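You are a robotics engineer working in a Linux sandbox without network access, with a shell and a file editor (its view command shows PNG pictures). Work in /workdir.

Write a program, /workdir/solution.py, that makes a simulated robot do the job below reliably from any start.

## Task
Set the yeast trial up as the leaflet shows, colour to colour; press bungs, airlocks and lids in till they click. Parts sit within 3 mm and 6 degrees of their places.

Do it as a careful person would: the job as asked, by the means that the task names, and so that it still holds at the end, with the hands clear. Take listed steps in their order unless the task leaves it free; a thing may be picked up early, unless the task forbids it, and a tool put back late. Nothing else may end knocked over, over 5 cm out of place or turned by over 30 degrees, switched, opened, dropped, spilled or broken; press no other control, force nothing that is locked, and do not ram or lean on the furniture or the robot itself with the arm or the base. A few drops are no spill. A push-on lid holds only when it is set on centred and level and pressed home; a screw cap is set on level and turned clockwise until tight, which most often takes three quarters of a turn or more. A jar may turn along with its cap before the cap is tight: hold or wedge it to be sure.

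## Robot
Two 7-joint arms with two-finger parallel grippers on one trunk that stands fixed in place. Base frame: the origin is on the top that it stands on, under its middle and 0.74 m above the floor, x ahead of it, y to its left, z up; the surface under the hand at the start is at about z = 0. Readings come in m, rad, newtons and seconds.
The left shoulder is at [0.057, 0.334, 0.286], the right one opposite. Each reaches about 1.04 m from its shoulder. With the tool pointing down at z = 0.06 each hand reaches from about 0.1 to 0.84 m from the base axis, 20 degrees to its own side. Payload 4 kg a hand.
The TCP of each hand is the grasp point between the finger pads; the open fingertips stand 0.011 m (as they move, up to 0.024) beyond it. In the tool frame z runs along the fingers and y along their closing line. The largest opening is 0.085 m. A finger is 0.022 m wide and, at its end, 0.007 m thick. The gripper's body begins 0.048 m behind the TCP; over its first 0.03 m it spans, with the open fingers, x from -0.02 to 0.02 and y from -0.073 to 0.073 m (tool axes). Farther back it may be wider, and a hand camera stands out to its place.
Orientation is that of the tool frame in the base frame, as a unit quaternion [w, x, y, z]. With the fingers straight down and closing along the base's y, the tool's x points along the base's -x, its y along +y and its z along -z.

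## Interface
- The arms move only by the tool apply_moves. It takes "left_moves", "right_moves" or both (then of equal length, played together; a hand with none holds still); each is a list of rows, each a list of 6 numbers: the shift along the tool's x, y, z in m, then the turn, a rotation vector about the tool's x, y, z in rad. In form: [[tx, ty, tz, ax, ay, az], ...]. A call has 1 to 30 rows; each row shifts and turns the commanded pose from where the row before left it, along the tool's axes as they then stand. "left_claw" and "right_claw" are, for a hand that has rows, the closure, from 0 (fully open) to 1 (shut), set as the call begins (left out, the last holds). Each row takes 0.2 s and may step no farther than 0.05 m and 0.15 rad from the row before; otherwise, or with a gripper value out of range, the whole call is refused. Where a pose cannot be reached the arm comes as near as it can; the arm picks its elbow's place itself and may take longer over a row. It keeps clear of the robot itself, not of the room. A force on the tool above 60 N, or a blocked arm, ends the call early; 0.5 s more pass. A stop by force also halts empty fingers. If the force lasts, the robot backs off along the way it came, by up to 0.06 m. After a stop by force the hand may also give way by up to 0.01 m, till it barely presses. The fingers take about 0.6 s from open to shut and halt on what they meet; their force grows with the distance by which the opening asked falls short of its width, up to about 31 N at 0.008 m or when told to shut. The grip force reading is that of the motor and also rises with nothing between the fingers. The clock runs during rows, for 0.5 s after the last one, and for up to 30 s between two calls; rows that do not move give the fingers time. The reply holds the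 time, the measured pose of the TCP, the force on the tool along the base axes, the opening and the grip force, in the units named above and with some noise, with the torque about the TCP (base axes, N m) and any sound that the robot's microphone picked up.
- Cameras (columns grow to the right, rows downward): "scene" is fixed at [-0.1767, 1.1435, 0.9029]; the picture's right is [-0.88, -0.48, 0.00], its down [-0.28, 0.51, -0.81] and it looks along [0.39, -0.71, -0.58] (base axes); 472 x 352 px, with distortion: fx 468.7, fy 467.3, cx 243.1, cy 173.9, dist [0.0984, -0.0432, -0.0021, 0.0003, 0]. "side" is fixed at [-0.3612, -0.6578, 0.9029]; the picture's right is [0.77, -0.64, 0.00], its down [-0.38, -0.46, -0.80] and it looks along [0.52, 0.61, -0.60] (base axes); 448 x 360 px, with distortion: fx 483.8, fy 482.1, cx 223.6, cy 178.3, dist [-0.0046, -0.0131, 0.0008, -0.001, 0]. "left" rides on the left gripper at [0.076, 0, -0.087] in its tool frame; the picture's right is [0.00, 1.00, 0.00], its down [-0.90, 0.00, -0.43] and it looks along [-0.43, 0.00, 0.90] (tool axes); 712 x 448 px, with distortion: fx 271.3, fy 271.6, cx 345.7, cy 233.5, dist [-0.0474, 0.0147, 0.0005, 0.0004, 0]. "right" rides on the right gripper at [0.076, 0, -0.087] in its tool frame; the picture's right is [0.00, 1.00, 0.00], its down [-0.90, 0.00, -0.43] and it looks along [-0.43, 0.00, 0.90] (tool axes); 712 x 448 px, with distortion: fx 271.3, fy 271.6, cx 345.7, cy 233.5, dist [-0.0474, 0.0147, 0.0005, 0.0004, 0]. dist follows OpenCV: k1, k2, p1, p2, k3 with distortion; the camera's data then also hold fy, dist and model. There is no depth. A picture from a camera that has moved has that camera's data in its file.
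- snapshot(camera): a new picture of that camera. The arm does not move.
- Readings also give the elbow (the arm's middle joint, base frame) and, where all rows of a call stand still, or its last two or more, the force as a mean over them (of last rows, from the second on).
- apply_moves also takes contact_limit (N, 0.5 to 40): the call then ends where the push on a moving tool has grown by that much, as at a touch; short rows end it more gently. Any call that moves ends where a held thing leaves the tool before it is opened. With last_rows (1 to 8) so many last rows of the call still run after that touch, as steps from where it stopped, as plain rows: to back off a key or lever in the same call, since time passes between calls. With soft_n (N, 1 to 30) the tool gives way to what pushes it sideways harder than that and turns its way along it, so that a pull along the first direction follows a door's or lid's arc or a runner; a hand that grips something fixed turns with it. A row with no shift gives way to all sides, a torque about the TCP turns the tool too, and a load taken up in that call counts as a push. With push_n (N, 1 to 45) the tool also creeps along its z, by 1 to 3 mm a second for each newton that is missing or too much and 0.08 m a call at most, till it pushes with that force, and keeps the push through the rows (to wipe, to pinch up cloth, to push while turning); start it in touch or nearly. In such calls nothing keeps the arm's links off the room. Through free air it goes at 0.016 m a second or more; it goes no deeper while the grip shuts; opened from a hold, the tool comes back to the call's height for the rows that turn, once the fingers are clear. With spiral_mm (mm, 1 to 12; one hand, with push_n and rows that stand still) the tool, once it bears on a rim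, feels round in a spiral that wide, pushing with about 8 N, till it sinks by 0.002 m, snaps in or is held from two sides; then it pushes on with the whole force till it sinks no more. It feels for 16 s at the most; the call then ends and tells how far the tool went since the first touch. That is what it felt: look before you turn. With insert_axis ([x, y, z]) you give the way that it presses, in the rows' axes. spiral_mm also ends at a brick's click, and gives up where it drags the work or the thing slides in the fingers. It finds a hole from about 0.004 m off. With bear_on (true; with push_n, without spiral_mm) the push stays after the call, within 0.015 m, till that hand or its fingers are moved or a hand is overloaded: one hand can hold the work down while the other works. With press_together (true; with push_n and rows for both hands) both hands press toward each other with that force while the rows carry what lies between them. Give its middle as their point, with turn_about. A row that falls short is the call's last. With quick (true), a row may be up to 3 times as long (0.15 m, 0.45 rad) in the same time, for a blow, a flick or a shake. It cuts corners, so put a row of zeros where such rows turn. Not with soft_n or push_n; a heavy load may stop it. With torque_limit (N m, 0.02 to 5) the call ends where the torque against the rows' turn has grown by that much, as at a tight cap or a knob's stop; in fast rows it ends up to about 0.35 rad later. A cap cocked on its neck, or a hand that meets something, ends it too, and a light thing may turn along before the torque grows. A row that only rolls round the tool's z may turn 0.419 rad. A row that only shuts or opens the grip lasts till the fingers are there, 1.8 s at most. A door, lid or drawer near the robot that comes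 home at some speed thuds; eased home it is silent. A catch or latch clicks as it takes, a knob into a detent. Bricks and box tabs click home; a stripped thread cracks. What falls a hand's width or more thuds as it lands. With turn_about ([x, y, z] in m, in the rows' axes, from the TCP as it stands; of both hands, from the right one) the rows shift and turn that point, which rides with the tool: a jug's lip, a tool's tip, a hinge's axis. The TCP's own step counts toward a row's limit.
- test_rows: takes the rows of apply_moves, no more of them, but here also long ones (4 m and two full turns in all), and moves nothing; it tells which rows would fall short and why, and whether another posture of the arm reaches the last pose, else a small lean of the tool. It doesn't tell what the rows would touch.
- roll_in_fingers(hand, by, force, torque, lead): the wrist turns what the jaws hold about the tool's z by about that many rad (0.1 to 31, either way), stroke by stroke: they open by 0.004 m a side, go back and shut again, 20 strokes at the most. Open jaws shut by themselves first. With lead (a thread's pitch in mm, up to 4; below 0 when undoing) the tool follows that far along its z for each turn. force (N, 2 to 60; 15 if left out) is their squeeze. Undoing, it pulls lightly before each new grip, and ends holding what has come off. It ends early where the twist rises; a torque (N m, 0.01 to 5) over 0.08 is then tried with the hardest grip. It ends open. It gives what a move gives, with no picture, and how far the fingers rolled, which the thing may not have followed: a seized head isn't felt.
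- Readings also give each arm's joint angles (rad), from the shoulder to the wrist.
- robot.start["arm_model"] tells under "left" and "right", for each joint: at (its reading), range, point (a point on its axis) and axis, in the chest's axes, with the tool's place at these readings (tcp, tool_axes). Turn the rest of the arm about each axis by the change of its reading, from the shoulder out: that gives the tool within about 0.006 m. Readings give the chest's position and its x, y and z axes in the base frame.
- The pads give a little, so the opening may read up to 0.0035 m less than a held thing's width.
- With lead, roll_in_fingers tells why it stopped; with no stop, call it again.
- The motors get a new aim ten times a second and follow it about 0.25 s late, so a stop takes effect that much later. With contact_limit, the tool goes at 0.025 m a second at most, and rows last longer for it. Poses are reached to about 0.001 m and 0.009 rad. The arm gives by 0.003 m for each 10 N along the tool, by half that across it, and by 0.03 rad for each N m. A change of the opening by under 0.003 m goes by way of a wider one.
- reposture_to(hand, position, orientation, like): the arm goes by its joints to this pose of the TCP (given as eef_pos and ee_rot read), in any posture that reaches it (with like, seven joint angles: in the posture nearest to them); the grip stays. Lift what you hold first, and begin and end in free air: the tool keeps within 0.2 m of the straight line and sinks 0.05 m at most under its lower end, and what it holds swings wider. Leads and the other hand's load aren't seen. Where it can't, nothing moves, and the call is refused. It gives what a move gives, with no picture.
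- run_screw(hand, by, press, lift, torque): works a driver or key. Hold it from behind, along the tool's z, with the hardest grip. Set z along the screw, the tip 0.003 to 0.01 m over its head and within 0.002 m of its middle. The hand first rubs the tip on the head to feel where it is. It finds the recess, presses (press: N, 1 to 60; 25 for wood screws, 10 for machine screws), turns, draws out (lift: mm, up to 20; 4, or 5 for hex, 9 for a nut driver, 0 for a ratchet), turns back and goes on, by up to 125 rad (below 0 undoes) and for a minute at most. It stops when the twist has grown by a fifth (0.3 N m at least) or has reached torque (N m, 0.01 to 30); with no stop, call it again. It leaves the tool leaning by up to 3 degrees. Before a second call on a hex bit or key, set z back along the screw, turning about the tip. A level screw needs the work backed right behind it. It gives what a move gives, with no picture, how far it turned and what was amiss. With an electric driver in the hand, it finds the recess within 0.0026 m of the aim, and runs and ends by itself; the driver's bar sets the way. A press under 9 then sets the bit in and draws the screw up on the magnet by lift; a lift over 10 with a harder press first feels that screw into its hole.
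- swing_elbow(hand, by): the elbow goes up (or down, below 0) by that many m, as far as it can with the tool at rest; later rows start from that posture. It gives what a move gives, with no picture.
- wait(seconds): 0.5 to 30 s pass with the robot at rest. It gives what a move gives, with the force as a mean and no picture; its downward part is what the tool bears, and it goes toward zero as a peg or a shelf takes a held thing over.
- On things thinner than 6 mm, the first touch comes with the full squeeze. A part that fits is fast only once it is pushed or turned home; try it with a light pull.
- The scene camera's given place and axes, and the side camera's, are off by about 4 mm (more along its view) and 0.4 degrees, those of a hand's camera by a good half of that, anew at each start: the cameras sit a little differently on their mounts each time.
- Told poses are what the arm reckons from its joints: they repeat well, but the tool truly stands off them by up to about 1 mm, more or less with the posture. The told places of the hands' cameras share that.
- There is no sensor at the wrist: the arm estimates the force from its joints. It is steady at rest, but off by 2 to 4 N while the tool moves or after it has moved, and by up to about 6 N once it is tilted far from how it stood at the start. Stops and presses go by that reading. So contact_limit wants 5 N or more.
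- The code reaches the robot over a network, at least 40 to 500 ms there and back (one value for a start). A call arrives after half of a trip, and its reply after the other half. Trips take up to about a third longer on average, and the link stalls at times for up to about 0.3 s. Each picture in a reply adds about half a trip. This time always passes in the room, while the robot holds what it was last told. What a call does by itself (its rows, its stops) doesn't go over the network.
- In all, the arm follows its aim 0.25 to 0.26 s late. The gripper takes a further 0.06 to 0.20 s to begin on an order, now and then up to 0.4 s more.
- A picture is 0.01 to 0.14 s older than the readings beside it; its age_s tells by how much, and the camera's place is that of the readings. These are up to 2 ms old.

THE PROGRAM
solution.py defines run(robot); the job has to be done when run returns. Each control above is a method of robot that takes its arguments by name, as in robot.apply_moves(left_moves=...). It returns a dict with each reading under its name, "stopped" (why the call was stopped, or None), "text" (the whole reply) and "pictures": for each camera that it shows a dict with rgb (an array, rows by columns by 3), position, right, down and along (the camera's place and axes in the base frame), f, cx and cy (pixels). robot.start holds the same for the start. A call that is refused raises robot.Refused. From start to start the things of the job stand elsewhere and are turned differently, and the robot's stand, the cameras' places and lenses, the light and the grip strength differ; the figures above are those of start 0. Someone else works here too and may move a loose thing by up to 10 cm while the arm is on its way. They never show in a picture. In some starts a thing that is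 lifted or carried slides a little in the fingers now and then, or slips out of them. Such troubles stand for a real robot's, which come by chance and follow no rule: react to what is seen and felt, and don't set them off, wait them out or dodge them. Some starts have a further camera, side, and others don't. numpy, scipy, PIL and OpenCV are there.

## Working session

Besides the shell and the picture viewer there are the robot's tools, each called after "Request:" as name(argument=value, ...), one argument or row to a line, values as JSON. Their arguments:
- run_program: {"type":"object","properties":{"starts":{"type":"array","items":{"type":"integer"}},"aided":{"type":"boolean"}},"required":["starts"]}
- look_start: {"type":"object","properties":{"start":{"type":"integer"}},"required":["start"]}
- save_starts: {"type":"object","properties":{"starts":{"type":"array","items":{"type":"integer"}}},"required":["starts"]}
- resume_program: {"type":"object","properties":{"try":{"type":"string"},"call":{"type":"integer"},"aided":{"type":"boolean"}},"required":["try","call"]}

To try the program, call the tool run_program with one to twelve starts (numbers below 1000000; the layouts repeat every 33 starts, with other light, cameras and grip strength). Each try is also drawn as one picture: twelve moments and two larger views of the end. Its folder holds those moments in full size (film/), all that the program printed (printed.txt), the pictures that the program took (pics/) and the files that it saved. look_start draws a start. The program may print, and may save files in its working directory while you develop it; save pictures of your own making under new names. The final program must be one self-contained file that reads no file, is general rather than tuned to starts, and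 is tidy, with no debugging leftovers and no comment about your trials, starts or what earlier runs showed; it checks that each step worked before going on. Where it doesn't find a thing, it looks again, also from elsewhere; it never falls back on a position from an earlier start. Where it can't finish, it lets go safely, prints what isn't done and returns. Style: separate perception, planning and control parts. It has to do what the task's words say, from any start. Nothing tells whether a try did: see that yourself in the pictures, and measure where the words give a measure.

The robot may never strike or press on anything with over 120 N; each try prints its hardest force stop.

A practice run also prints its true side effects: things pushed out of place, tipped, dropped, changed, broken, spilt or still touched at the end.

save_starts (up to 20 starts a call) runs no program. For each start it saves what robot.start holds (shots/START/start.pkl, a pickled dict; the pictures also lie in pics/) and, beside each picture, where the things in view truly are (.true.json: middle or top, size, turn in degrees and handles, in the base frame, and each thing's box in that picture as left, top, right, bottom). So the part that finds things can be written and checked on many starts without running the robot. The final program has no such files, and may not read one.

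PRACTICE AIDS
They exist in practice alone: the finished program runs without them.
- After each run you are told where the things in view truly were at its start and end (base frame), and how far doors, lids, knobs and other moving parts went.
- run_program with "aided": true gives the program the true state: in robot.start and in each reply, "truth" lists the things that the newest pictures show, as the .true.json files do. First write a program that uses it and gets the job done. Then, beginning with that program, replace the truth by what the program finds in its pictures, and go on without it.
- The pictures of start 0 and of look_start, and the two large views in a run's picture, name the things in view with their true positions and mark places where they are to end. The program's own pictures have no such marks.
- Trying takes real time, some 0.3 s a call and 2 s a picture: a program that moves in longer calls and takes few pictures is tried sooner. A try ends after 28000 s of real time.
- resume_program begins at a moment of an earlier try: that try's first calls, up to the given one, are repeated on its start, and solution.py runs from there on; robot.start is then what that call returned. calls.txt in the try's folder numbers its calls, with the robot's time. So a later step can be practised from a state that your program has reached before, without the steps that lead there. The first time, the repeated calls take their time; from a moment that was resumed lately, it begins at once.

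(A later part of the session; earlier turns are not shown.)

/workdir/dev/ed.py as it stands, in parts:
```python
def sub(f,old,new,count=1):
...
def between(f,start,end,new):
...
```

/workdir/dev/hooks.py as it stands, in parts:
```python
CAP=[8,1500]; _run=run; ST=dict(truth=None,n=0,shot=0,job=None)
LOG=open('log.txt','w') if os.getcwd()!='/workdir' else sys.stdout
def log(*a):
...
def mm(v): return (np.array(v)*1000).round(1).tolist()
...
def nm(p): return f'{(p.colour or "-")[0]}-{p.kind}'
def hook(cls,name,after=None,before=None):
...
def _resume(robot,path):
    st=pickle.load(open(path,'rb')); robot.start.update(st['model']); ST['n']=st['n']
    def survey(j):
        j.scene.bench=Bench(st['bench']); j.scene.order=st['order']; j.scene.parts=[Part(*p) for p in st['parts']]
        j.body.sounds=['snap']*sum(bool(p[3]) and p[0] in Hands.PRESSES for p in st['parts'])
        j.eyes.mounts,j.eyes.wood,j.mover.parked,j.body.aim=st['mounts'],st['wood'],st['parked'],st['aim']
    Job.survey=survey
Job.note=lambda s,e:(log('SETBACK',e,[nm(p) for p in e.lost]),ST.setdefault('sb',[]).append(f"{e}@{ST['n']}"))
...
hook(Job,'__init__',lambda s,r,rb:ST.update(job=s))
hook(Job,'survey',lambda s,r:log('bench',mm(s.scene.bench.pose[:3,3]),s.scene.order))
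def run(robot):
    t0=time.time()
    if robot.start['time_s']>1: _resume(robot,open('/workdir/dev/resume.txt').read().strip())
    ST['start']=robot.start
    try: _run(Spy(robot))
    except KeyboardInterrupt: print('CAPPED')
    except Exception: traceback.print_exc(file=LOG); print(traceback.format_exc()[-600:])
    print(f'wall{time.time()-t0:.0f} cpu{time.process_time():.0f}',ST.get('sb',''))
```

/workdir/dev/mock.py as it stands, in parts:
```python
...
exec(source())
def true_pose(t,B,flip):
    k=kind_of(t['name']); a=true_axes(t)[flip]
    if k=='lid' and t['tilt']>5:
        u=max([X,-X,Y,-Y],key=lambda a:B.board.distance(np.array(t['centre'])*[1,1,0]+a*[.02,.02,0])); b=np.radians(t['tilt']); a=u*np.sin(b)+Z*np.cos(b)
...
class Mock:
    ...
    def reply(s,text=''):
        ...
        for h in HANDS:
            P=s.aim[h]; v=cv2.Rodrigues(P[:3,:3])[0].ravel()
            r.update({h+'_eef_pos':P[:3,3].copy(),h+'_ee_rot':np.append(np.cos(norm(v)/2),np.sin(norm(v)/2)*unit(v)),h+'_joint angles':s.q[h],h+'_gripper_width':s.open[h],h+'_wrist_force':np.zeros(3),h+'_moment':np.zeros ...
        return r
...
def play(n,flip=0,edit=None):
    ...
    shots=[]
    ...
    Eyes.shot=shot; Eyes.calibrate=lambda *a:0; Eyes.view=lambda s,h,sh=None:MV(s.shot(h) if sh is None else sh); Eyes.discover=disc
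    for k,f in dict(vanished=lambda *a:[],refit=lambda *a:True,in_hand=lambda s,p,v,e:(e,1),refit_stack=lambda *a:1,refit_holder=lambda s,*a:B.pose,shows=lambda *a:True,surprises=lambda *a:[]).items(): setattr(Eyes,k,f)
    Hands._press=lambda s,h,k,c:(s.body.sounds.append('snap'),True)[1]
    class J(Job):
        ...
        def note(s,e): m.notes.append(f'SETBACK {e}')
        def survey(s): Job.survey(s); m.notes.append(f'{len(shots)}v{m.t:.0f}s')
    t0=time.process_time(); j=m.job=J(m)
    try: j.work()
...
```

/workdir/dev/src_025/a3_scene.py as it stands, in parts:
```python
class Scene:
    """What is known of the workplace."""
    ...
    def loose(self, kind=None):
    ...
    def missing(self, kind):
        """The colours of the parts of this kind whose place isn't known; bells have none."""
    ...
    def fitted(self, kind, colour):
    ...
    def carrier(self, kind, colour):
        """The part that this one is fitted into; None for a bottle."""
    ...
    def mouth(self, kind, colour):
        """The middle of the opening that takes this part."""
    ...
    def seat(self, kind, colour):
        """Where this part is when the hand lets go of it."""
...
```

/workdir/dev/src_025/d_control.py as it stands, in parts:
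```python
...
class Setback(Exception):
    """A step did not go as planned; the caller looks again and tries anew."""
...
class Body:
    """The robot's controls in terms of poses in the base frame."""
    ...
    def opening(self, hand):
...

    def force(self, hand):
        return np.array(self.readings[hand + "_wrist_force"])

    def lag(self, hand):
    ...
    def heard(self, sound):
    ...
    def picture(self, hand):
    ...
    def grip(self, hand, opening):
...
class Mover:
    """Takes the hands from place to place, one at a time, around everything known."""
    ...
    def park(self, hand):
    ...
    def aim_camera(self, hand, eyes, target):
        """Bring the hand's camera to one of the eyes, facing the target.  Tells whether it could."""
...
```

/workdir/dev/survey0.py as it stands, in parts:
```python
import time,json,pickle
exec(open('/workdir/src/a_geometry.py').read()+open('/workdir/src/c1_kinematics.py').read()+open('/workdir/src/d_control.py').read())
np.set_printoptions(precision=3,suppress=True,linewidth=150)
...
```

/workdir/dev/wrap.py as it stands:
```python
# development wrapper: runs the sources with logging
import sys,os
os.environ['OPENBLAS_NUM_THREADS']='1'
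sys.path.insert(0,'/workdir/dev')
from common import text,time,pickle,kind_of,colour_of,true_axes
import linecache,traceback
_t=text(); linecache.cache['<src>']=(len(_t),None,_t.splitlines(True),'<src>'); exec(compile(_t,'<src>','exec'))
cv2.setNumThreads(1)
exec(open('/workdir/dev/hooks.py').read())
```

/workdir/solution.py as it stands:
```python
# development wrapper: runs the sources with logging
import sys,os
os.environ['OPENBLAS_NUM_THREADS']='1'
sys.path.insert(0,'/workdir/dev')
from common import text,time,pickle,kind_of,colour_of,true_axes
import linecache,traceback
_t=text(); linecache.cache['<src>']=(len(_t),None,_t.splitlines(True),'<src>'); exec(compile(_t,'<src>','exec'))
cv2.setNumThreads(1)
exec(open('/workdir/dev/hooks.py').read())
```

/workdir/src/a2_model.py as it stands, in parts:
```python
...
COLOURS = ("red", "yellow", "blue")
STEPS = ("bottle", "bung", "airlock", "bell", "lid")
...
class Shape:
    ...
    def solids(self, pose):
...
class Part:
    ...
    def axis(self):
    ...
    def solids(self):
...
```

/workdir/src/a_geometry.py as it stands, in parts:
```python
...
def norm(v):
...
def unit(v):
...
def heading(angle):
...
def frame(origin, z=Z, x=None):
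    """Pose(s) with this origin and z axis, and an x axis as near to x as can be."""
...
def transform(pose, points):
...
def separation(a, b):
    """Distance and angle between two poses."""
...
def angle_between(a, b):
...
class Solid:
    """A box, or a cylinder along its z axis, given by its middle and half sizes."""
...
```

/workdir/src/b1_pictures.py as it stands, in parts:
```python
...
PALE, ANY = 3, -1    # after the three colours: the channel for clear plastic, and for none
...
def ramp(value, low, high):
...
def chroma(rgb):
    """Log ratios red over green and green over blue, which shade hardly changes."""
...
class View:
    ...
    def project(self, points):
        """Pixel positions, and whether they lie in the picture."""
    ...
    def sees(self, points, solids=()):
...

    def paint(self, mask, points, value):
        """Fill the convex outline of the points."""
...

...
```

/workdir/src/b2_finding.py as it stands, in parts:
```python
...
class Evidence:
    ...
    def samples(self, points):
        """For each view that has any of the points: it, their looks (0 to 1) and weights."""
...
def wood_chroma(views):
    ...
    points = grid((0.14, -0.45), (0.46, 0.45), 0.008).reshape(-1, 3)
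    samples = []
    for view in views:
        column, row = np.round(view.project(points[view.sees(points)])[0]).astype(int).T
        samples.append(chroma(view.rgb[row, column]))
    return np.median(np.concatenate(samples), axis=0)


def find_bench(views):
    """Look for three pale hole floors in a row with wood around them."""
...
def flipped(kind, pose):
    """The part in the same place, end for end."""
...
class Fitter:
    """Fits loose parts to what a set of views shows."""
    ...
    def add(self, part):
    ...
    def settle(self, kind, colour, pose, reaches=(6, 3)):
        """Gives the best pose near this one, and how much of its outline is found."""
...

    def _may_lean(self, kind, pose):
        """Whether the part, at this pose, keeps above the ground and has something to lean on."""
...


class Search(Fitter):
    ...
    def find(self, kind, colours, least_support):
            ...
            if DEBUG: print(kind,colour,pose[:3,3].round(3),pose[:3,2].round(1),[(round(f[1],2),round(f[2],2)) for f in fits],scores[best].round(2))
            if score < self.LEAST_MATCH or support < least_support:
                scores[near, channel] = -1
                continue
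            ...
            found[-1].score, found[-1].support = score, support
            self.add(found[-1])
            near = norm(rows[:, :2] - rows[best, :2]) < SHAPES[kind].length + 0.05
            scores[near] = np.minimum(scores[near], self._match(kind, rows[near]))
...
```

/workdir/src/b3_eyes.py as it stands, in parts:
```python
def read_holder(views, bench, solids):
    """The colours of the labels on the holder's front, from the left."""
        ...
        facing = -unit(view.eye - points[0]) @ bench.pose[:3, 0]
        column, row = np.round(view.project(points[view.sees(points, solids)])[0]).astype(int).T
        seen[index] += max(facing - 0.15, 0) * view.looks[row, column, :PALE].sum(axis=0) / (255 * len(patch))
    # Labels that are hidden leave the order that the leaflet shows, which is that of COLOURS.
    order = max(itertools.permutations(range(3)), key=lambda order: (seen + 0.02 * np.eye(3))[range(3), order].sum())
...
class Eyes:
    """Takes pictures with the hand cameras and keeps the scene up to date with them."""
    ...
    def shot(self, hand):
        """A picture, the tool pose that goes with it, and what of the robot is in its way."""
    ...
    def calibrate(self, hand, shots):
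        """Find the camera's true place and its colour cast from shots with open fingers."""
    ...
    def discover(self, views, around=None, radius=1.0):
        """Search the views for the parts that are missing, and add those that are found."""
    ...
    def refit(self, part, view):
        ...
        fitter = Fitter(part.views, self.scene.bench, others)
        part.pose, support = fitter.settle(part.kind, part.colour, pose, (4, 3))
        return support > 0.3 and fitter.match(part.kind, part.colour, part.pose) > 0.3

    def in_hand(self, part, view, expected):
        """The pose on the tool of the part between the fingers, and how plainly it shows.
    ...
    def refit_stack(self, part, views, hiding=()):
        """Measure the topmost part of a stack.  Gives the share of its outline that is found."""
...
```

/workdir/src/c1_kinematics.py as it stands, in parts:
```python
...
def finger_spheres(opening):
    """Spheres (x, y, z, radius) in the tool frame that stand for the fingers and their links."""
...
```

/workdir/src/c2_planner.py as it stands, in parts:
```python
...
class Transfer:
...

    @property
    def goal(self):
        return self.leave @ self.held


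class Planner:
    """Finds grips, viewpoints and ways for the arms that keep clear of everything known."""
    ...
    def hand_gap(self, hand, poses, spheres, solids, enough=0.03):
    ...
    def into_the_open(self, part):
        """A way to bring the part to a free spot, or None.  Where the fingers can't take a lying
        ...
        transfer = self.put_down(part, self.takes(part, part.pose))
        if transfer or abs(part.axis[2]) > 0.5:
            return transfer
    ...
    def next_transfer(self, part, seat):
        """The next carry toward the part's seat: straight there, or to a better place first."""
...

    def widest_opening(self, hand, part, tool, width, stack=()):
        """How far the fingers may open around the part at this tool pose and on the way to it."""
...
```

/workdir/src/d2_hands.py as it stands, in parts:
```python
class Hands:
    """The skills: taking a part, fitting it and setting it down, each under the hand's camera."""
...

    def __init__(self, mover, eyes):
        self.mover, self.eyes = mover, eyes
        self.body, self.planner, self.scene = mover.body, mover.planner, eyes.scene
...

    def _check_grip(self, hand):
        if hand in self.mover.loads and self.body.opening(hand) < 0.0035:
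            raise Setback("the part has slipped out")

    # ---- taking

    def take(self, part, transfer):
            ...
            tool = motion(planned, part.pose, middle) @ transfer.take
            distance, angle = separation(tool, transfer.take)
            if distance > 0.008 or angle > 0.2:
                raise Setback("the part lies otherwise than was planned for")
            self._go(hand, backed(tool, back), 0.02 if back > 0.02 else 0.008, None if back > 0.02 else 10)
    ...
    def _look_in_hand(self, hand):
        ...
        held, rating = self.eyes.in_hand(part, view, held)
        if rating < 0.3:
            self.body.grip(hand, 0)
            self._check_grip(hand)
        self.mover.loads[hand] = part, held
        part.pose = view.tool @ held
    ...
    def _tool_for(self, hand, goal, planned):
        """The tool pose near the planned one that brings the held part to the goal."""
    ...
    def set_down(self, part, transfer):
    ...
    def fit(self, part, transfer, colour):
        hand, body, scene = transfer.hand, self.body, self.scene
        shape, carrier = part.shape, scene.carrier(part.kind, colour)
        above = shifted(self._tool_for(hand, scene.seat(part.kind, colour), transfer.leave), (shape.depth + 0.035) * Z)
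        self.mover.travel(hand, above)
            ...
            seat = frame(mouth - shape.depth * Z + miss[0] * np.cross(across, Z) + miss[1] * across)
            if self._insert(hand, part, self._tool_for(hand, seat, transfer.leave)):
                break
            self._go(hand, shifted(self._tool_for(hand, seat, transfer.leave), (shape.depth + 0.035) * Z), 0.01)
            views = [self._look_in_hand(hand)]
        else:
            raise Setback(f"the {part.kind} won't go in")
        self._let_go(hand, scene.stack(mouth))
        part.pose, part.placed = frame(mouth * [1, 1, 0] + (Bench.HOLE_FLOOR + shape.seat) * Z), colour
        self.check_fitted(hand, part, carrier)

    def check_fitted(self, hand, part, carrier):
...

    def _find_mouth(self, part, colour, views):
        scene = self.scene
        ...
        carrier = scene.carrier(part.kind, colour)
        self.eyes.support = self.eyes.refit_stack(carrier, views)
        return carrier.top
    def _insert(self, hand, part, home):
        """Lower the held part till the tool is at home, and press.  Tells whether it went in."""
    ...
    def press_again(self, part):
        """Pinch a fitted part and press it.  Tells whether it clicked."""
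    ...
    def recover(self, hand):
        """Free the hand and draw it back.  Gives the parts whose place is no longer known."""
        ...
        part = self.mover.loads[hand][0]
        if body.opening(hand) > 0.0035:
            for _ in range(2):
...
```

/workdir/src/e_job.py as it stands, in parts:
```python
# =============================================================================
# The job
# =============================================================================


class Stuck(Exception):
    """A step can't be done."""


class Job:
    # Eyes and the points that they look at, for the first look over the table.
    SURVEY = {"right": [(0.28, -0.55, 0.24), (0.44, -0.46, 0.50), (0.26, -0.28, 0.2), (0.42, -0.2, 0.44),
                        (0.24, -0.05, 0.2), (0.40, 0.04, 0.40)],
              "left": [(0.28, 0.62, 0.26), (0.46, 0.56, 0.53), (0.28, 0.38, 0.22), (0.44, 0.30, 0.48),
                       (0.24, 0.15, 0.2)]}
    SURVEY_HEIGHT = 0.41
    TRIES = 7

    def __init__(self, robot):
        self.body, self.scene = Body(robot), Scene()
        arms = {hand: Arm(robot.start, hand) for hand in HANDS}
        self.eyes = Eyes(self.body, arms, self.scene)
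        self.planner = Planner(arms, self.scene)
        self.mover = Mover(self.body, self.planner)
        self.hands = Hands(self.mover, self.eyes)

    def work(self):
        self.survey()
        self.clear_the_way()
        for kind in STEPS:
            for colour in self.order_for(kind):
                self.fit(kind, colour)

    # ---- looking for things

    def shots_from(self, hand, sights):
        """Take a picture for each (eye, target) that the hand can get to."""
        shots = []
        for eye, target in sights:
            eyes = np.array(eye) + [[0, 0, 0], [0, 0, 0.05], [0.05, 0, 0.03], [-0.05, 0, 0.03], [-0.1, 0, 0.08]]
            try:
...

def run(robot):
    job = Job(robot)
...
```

```bash
cd /workdir; cat > /tmp/e2.py <<'EOF'
import sys; sys.path.insert(0,'/workdir/dev')
from ed import *
sub('b1_pictures.py','''    def paint(self, mask''','''    def pixels(self, picture, points):
        """What a picture like this view's has at these points, all of which lie in it."""
        column, row = np.round(self.project(points)[0]).astype(int).T
        return picture[row, column]

    def paint(self, mask''')
F='b2_finding.py'
sub(F,'''    samples = []
    for view in views:
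        column, row = np.round(view.project(points[view.sees(points)])[0]).astype(int).T
        samples.append(chroma(view.rgb[row, column]))
    return np.median(np.concatenate(samples), axis=0)
''','''    samples = [view.pixels(view.rgb, points[view.sees(points)]) for view in views]
    return np.median(chroma(np.concatenate(samples)), axis=0)
''')
sub(F,'''    def _may_lean(self''','''    def right_way_round(self, part):
        """The part's pose, end for end if need be.  It's a bell that looks the same both ways,
        except that its open end is dark."""
        if part.kind != "bell":
            return part.pose
        shape, votes = part.shape, 1.0
        end = 0.004 * heading(np.arange(8) * np.pi / 4) + shape.length / 2 * Z
        side = shape.radius * X + np.linspace(-1, 1, 8)[:, None] * shape.length / 3 * Z
        dark = 0.36 if part.lies else 0.8
        for view in self.views:
            sight = view.eye - part.middle
            facing = unit(sight) @ part.axis
            points = transform(frame(part.middle, np.copysign(1, facing) * part.axis, sight), np.vstack([end, side]))
            if view.sees(points, self.bench.furniture + self.solids).all():
                shades = 1 + np.median(view.pixels(view.rgb, points).reshape(2, -1), axis=1)
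                closed = np.clip(np.log(shades[0] / shades[1] / dark), -0.5, 0.5)
                votes += np.sign(facing) * closed * ramp(abs(facing), 0.3, 0.5) / dot(sight, sight)
        return part.pose if votes > 0 else flipped(part.kind, part.pose)

    def _may_lean(self''')
sub(F,'''            if score < self.LEAST_MATCH or support < least_support:
''','''            if score < self.LEAST_MATCH - 0.12 * (support > 0.52) or support < least_support:
''')
sub(F,'''            self.add(found[-1])
''','''            found[-1].pose = self.right_way_round(found[-1])
            self.add(found[-1])
''')
sub('a2_model.py','''    @property
    def leans(self):''','''    @property
    def lies(self):
        return abs(self.axis[2]) < 0.6

    @property
    def leans(self):''')
sub('c2_planner.py','if transfer or abs(part.axis[2]) > 0.5:','if transfer or not part.lies:')
E='b3_eyes.py'
sub(E,'''        column, row = np.round(view.project(points[view.sees(points, solids)])[0]).astype(int).T
        seen[index] += max(facing - 0.15, 0) * view.looks[row, column, :PALE].sum(axis=0) / (255 * len(patch))
''','''        looks = view.pixels(view.looks, points[view.sees(points, solids)])
        seen[index] += max(facing - 0.15, 0) * looks[:, :PALE].sum(axis=0) / (255 * len(patch))
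''')
sub(E,'''        part.pose, support = fitter.settle(part.kind, part.colour, pose, (4, 3))
''','''        part.pose, support = fitter.settle(part.kind, part.colour, pose, (4, 3))
        part.pose = fitter.right_way_round(part)
''')
sub(E,'''    def in_hand(self''','''    def orient(self, part, views):
        """Settle which way round a loose part is, with these further views of it."""
        part.views = views + part.views
        others = [other for other in self.scene.parts if other is not part]
        part.pose = Fitter(part.views, self.scene.bench, others).right_way_round(part)

    def in_hand(self''')
sub('d_control.py','''    def force(self, hand):
        return np.array(self.readings[hand + "_wrist_force"])
''','''    def squeeze(self, hand):
        return self.readings[hand + "_gripper_force"]
''')
H='d2_hands.py'
between(H,'    def _check_grip(self','    # ---- taking','''    def _check_grip(self, hand, doubt=False):
        """Make sure that the part is still held; if the grip has gone slack, shut it anew."""
        if hand in self.mover.loads:
            if doubt or self.body.squeeze(hand) < 3:
                self.body.grip(hand, 0)
            if self.body.opening(hand) < self.EMPTY:
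                raise Setback("the part has slipped out")

''')
sub(H,'''
    def __init__(self, mover, eyes):''','''    EMPTY = 0.0035    # the fingers shut farther than this on nothing only

    def __init__(self, mover, eyes):''')
sub(H,'body.opening(hand) > 0.0035','body.opening(hand) > self.EMPTY')
sub(H,'body.opening(hand) < 0.0035','body.opening(hand) < self.EMPTY')
sub(H,'''        if rating < 0.3:
            self.body.grip(hand, 0)
            self._check_grip(hand)
''','''        self._check_grip(hand, doubt=rating < 0.3)
''')
sub(H,'''            distance, angle = separation(tool, transfer.take)
            if distance > 0.008 or angle > 0.2:
''','''            if separation(tool, transfer.take)[0] > 0.008 or angle_between(planned[:3, 2], part.axis) > 0.2:
''')
sub(H,'''        shape, carrier = part.shape, scene.carrier(part.kind, colour)
        above''','''        shape = part.shape
        above''')
sub(H,'''            if self._insert(hand, part, self._tool_for(hand, seat, transfer.leave)):
                break
''','''            home = self._tool_for(hand, seat, transfer.leave)
            if self.planner.finger_gap(hand, home, transfer.width, scene.stack(mouth)) < 0.0003:
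                raise Setback(f"the {part.kind} has slid too far into the fingers")
            if self._insert(hand, part, home):
                break
''')
sub(H,'''        else:
            raise Setback(f"the {part.kind} won't go in")
''','''        else:
            if part.kind == "lid":    # then it is most likely upside down
                self.mover.loads[hand] = part, flipped(part.kind, self.mover.loads[hand][1])
            raise Setback(f"the {part.kind} won't go in")
''')
between(H,'        self.check_fitted(hand, part, carrier)','    def _find_mouth','\n')
sub(H,'self.eyes.support = self.eyes.refit_stack(carrier, views)','self.eyes.refit_stack(carrier, views)')
sub('c2_planner.py','''    def widest_opening(''','''    def finger_gap(self, hand, tool, width, stack):
        """How far the shut fingers keep from the parts of a stack."""
        return self.hand_gap(hand, tool, finger_spheres(width), [solid for part in stack for solid in part.solids()])

    def widest_opening(''')
open('/workdir/src/e_job.py','w').write('''# =============================================================================
# The job
# =============================================================================


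class Stuck(Exception):
    """A step can't be done."""


class Lookout:
    """Takes the hand cameras around to find things and to check on them."""

    # For the first look over the table: x and y of each eye, and the x that it looks at.
    SURVEY = {"right": [(0.28, -0.55, 0.24), (0.44, -0.46, 0.50), (0.26, -0.28, 0.2), (0.42, -0.2, 0.44),
                        (0.24, -0.05, 0.2), (0.40, 0.04, 0.40)],
              "left": [(0.28, 0.62, 0.26), (0.46, 0.56, 0.53), (0.28, 0.38, 0.22), (0.44, 0.30, 0.48),
                       (0.24, 0.15, 0.2)]}
    SURVEY_HEIGHT = 0.41
    # Where an eye may be instead, if the hand can't get there.
    DETOURS = np.array([(0, 0, 0), (0, 0, 0.05), (0.05, 0, 0.03), (-0.05, 0, 0.03), (-0.1, 0, 0.08)])

    def __init__(self, mover, eyes):
        self.mover, self.eyes, self.scene = mover, eyes, eyes.scene

    def shots_from(self, hand, sights):
        """Take a picture for each (eye, target) that the hand can get to."""
        shots = []
        for eye, target in sights:
            try:
                if self.mover.aim_camera(hand, eye + self.DETOURS, np.array(target)):
                    shots.append(self.eyes.shot(hand))
            except Setback:
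                continue
        return shots

    def views_of(self, target, offsets, hand=None):
        """Views of a point from the eyes that are this far off it."""
        hand = hand or ("left" if target[1] > 0 else "right")
        shots = self.shots_from(hand, [(target + offset, target) for offset in offsets])
        return [self.eyes.view(hand, shot) for shot in shots]

    def views_around(self, point, height=0.36, turn=0.0):
        """Views of the table around a point, from three sides."""
        return self.views_of(point * [1, 1, 0], 0.11 * heading(np.array([1.2, np.pi, -1.2]) + turn) + height * Z)

    def survey(self):
        """Find the holder, the order of its labels, and all the parts."""
        scene, views = self.scene, []
        for hand, stations in self.SURVEY.items():
            shots = self.shots_from(hand, [((x, y, self.SURVEY_HEIGHT), (aim, y, 0)) for x, y, aim in stations])
            if not shots:
                raise Stuck(f"the {hand} hand can't get a view of the table")
            self.eyes.calibrate(hand, shots)
            views += [self.eyes.view(hand, shot) for shot in shots]
        scene.bench = find_bench(views)
        for y in (0.0, 0.25, -0.25):
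            if scene.bench is None:
                views += self.views_around(np.array([0.38, y, 0]), 0.4)
                scene.bench = find_bench(views)
        if scene.bench is None:
            raise Stuck("the bottle holder isn't to be seen")
        eye, front = transform(scene.bench.pose, np.array([[-0.2, 0.06, 0.33], [-0.07, 0, 0]]))
        scene.ghosts = [Solid.box(scene.bench.pose, (-0.3, -0.6, 0), (0.3, 0.6, 0.16))]
        views += self.views_of(front, [eye - front], "left")
        scene.ghosts = []
        self.eyes.discover(views)
        scene.order = read_holder(views, scene.bench, [solid for part in scene.parts for solid in part.solids()])
        if self.lacking():
            self.search_table(views)

    def lacking(self):
        return any(self.scene.missing(kind) for kind in STEPS)

    def search_near(self, point):
        """Look for the missing parts around a point, and then all over the table."""
        views = self.views_around(point)
        self.eyes.discover(views, point, 0.25)
        if self.lacking():
            self.search_table(views)

    def search_table(self, views):
        spots = np.array([(x, y, 0) for y in (0.45, 0.15, -0.15, -0.45) for x in (0.07, -0.17)])
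        for k, spot in enumerate(transform(self.scene.bench.pose, spots)):
            nearest = sorted(views, key=lambda view: norm(view.eye - spot))[:3]
            self.eyes.discover(self.views_around(spot, 0.38, 0.5 * k) + nearest, spot, 0.45)
            if not self.lacking():
                break

    def look_at_ends(self, part):
        """See which way round a lying part is."""
        self.eyes.orient(part, self.views_of(part.middle, [sign * 0.15 * part.axis + 0.17 * Z for sign in (1, -1)]))

    def sees_fitted(self, hand, part):
        """Whether a part shows at its seat, from where the hand is or else from elsewhere."""
        if part.kind != "bell" and self.eyes.refit_stack(part, [self.eyes.view(hand)]) > 0.3:
            return True
        return any(self.eyes.refit_stack(part, self.views_of(part.top, [offset], hand)) > 0.27
                   for offset in np.array([(-0.02, 0, 0.17), (-0.1, 0.06, 0.15), (-0.1, -0.06, 0.15)]))


class Job:
    """The leaflet's steps in their order, each tried anew after a setback."""

    TRIES = 9

    def __init__(self, robot):
        self.body, self.scene = Body(robot), Scene()
        arms = {hand: Arm(robot.start, hand) for hand in HANDS}
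        self.eyes = Eyes(self.body, arms, self.scene)
        self.planner = Planner(arms, self.scene)
        self.mover = Mover(self.body, self.planner)
        self.hands = Hands(self.mover, self.eyes)
        self.lookout = Lookout(self.mover, self.eyes)

    def work(self):
        self.lookout.survey()
        self.clear_the_way()
        for kind in STEPS:
            for colour in self.order_for(kind):
                self.fit(kind, colour)

    def order_for(self, kind):
        """The middle stack first, while there is most room; so, too, a bottle that lies."""
        lying = [part.colour for part in self.scene.loose(kind) if kind == "bottle" and part.lies]
        return sorted((self.scene.order[index] for index in (1, 0, 2)), key=lambda colour: colour not in lying)

    def clear_the_way(self):
        """Move into the open those parts that would be hard to get at once the bottles stand."""
        tried = []
        for _ in range(self.TRIES):
            parts = [part for part in self.scene.loose() if tried.count((part.kind, part.colour)) < 3]
            part = next(filter(self.planner.gets_shut_in, sorted(parts, key=lambda part: part.shape.long)), None)
            if part is None:
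                break
            tried.append((part.kind, part.colour))
            self.move_aside(part)

    def move_aside(self, part, depth=2):
        """Bring a part into the open, or else what blocks it.  Tells whether a way was found."""
        transfer = self.planner.into_the_open(part)
        if transfer:
            self.attempt(part, transfer)
            return True
        blocker = self.planner.blocker(part)
        return bool(depth and blocker) and self.move_aside(blocker, depth - 1)

    def loose_part(self, kind, colour):
        """The part for this stack; of the bells, the nearest."""
        for searched in (False, True):
            parts = [part for part in self.scene.loose(kind) if part.colour in (colour, None)]
            if parts:
                return min(parts, key=lambda part: norm(part.middle - self.scene.mouth(kind, colour)))
            if not searched:
                self.lookout.search_table([])
        raise Stuck(f"the {kind} for the {colour} bottle isn't to be found")

    def fit(self, kind, colour):
        for _ in range(self.TRIES):
            if self.scene.fitted(kind, colour):
                break
            part = self.loose_part(kind, colour)
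            if kind == "bell" and part.lies:
                self.lookout.look_at_ends(part)
            transfer = self.planner.next_transfer(part, self.scene.seat(kind, colour))
            if transfer:
                self.attempt(part, transfer, colour)
                self.mend(colour)
            elif not self.move_aside(part):
                self.scene.parts.remove(part)
                self.lookout.search_near(part.middle)
        if not self.scene.fitted(kind, colour):
            raise Stuck(f"the {kind} for the {colour} bottle won't go in")

    def attempt(self, part, transfer, colour=None):
        """Carry out a transfer.  After a setback, free the hand and look again."""
        try:
            self.hands.take(part, transfer)
            if not transfer.final:
                return self.hands.set_down(part, transfer)
            self.hands.fit(part, transfer, colour)
            if not self.lookout.sees_fitted(transfer.hand, part):
                raise Setback(f"the {part.kind} doesn't show at its seat", [part])
        except Setback as setback:
            self.note(setback)
            lost = self.hands.recover(transfer.hand) + list(setback.lost)
            self.scene.parts = [other for other in self.scene.parts if other not in lost]
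            if lost:
                self.lookout.search_near(lost[0].middle)

    def open_joints(self):
        """How many of the fitted parts have popped loose and not clicked in again."""
        clicked = sum(bool(part.placed) and part.kind in Hands.PRESSES for part in self.scene.parts)
        return clicked + self.body.heard("pop") - self.body.heard("snap")

    def mend(self, colour):
        """Press home what has popped loose, from the bottom up; first in the stack last worked on."""
        for stack, kind in itertools.product((colour, colour, *COLOURS), Hands.PRESSES):
            part = self.scene.fitted(kind, stack)
            if part and self.open_joints() > 0:
                try:
                    self.hands.press_again(part)
                except Setback as setback:
                    self.note(setback)
                    for hand in set(HANDS) - self.mover.parked:
                        self.hands.recover(hand)
        if self.open_joints() > 0:
            raise Stuck("a joint has come loose and won't click in again")

    def note(self, setback):
        print(f"Trying again: {setback}.")

    def finish(self):
        """Let go of what is held, get the hands clear, and tell what is left undone."""
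        for hand in sorted(HANDS, key=lambda hand: hand in self.mover.parked):
            try:
                self.hands.recover(hand)
                if hand not in self.mover.parked:
                    self.mover.park(hand)
            except (Setback, self.body.robot.Refused) as reason:
                print(f"The {hand} hand stays where it is: {reason}.")
        undone = [f"{colour} {kind}" for kind in STEPS for colour in COLOURS if not self.scene.fitted(kind, colour)]
        if self.open_joints() > 0:
            undone.append("pressing home a joint that has popped loose")
        print("Not done: " + ", ".join(undone) if undone else "The trial is set up.")


def run(robot):
    job = Job(robot)
    try:
        job.work()
    except (Stuck, Setback, robot.Refused, ArithmeticError, LookupError, ValueError, cv2.error) as reason:
        print(f"Giving up: {reason}.")
    job.finish()
''')
p='/workdir/dev/hooks.py'; s=open(p).read()
s=s.replace("    def survey(j):\n","    def survey(j):\n        j=ST['job']\n").replace("Job.survey=survey","Lookout.survey=survey").replace("hook(Job,'survey'","hook(Lookout,'survey'")
s=s.replace("def run(robot):","""Body.force=lambda s,h:np.array(s.readings[h+'_wrist_force'])
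def _work(s):
    try: _w(s)
    except (ArithmeticError,LookupError,ValueError,cv2.error): traceback.print_exc(file=LOG); print(traceback.format_exc()[-600:]); raise
_w=Job.work; Job.work=_work
hook(Fitter,'right_way_round',lambda s,r,p:r is not p.pose and log('  FLIPPED',nm(p),mm(p.middle),r[:3,2].round(2)))
def run(robot):""")
open(p,'w').write(s)
p='/workdir/dev/mock.py'; s=open(p).read()
s=s.replace("        def survey(s): Job.survey(s); m.notes.append(f'{len(shots)}v{m.t:.0f}s')\n","")
s=s.replace("shows=lambda *a:True","orient=lambda *a:0").replace("h+'_wrist_force':np.zeros(3)","h+'_gripper_force':30,h+'_wrist_force':np.zeros(3)")
s=s.replace("refit_stack=lambda *a:1","refit_stack=lambda s,p,v:len(v)")
s=s.replace("def true_pose(t,B,flip):","FLIPS={9:1}\ndef true_pose(t,B,flip):")
open(p,'w').write(s)
EOF
python3 /tmp/e2.py && export OPENBLAS_NUM_THREADS=1 && (FLIP=1 python3 dev/mock.py 9 28 20 > /tmp/m1.txt 2>&1 & python3 dev/mock.py 9 31 > /tmp/m2.txt 2>&1; wait; cat /tmp/m1.txt /tmp/m2.txt)
```

```text
9 cpu48 t805 rep14 gap12 y-lid l down c0.9 phi-30 lean30; y-airlock l down c2.1 phi-75 lean21; y-bottle l down c5.4 phi-90 lean0; y-airlock l down c2.7 phi-75 lean15 
28 cpu45 t784 rep9 gap20 y-lid l down c0.3 phi15 lean15; --bell l fit c4.0 phi90 lean15; --bell l down c2.0 phi45 lean44 
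20 cpu38 t809 rep11 gap23 b-airlock l down c3.4 phi110 lean18; --bell l down c2.6 phi45 lean44; b-lid r down c1.7 phi45 lean11 
9 cpu46 t771 rep10 gap14 y-lid l down c0.9 phi-30 lean30; y-airlock l down c2.4 phi-61 lean21 SKEW70; y-airlock l down c2.7 phi-75 lean15 
31 cpu38 t701 rep4 gap25 y-airlock r down c1.2 phi110 lean20; --bell r fit c3.3 phi75 lean20 
```

```bash
cd /workdir; sed -i 's/^CAP=\[8,1500\]/CAP=[16,2000]/' dev/hooks.py; cp dev/wrap.py solution.py; rm -rf dev/src_026; cp -r src dev/src_026
```

```text
(no output)
```

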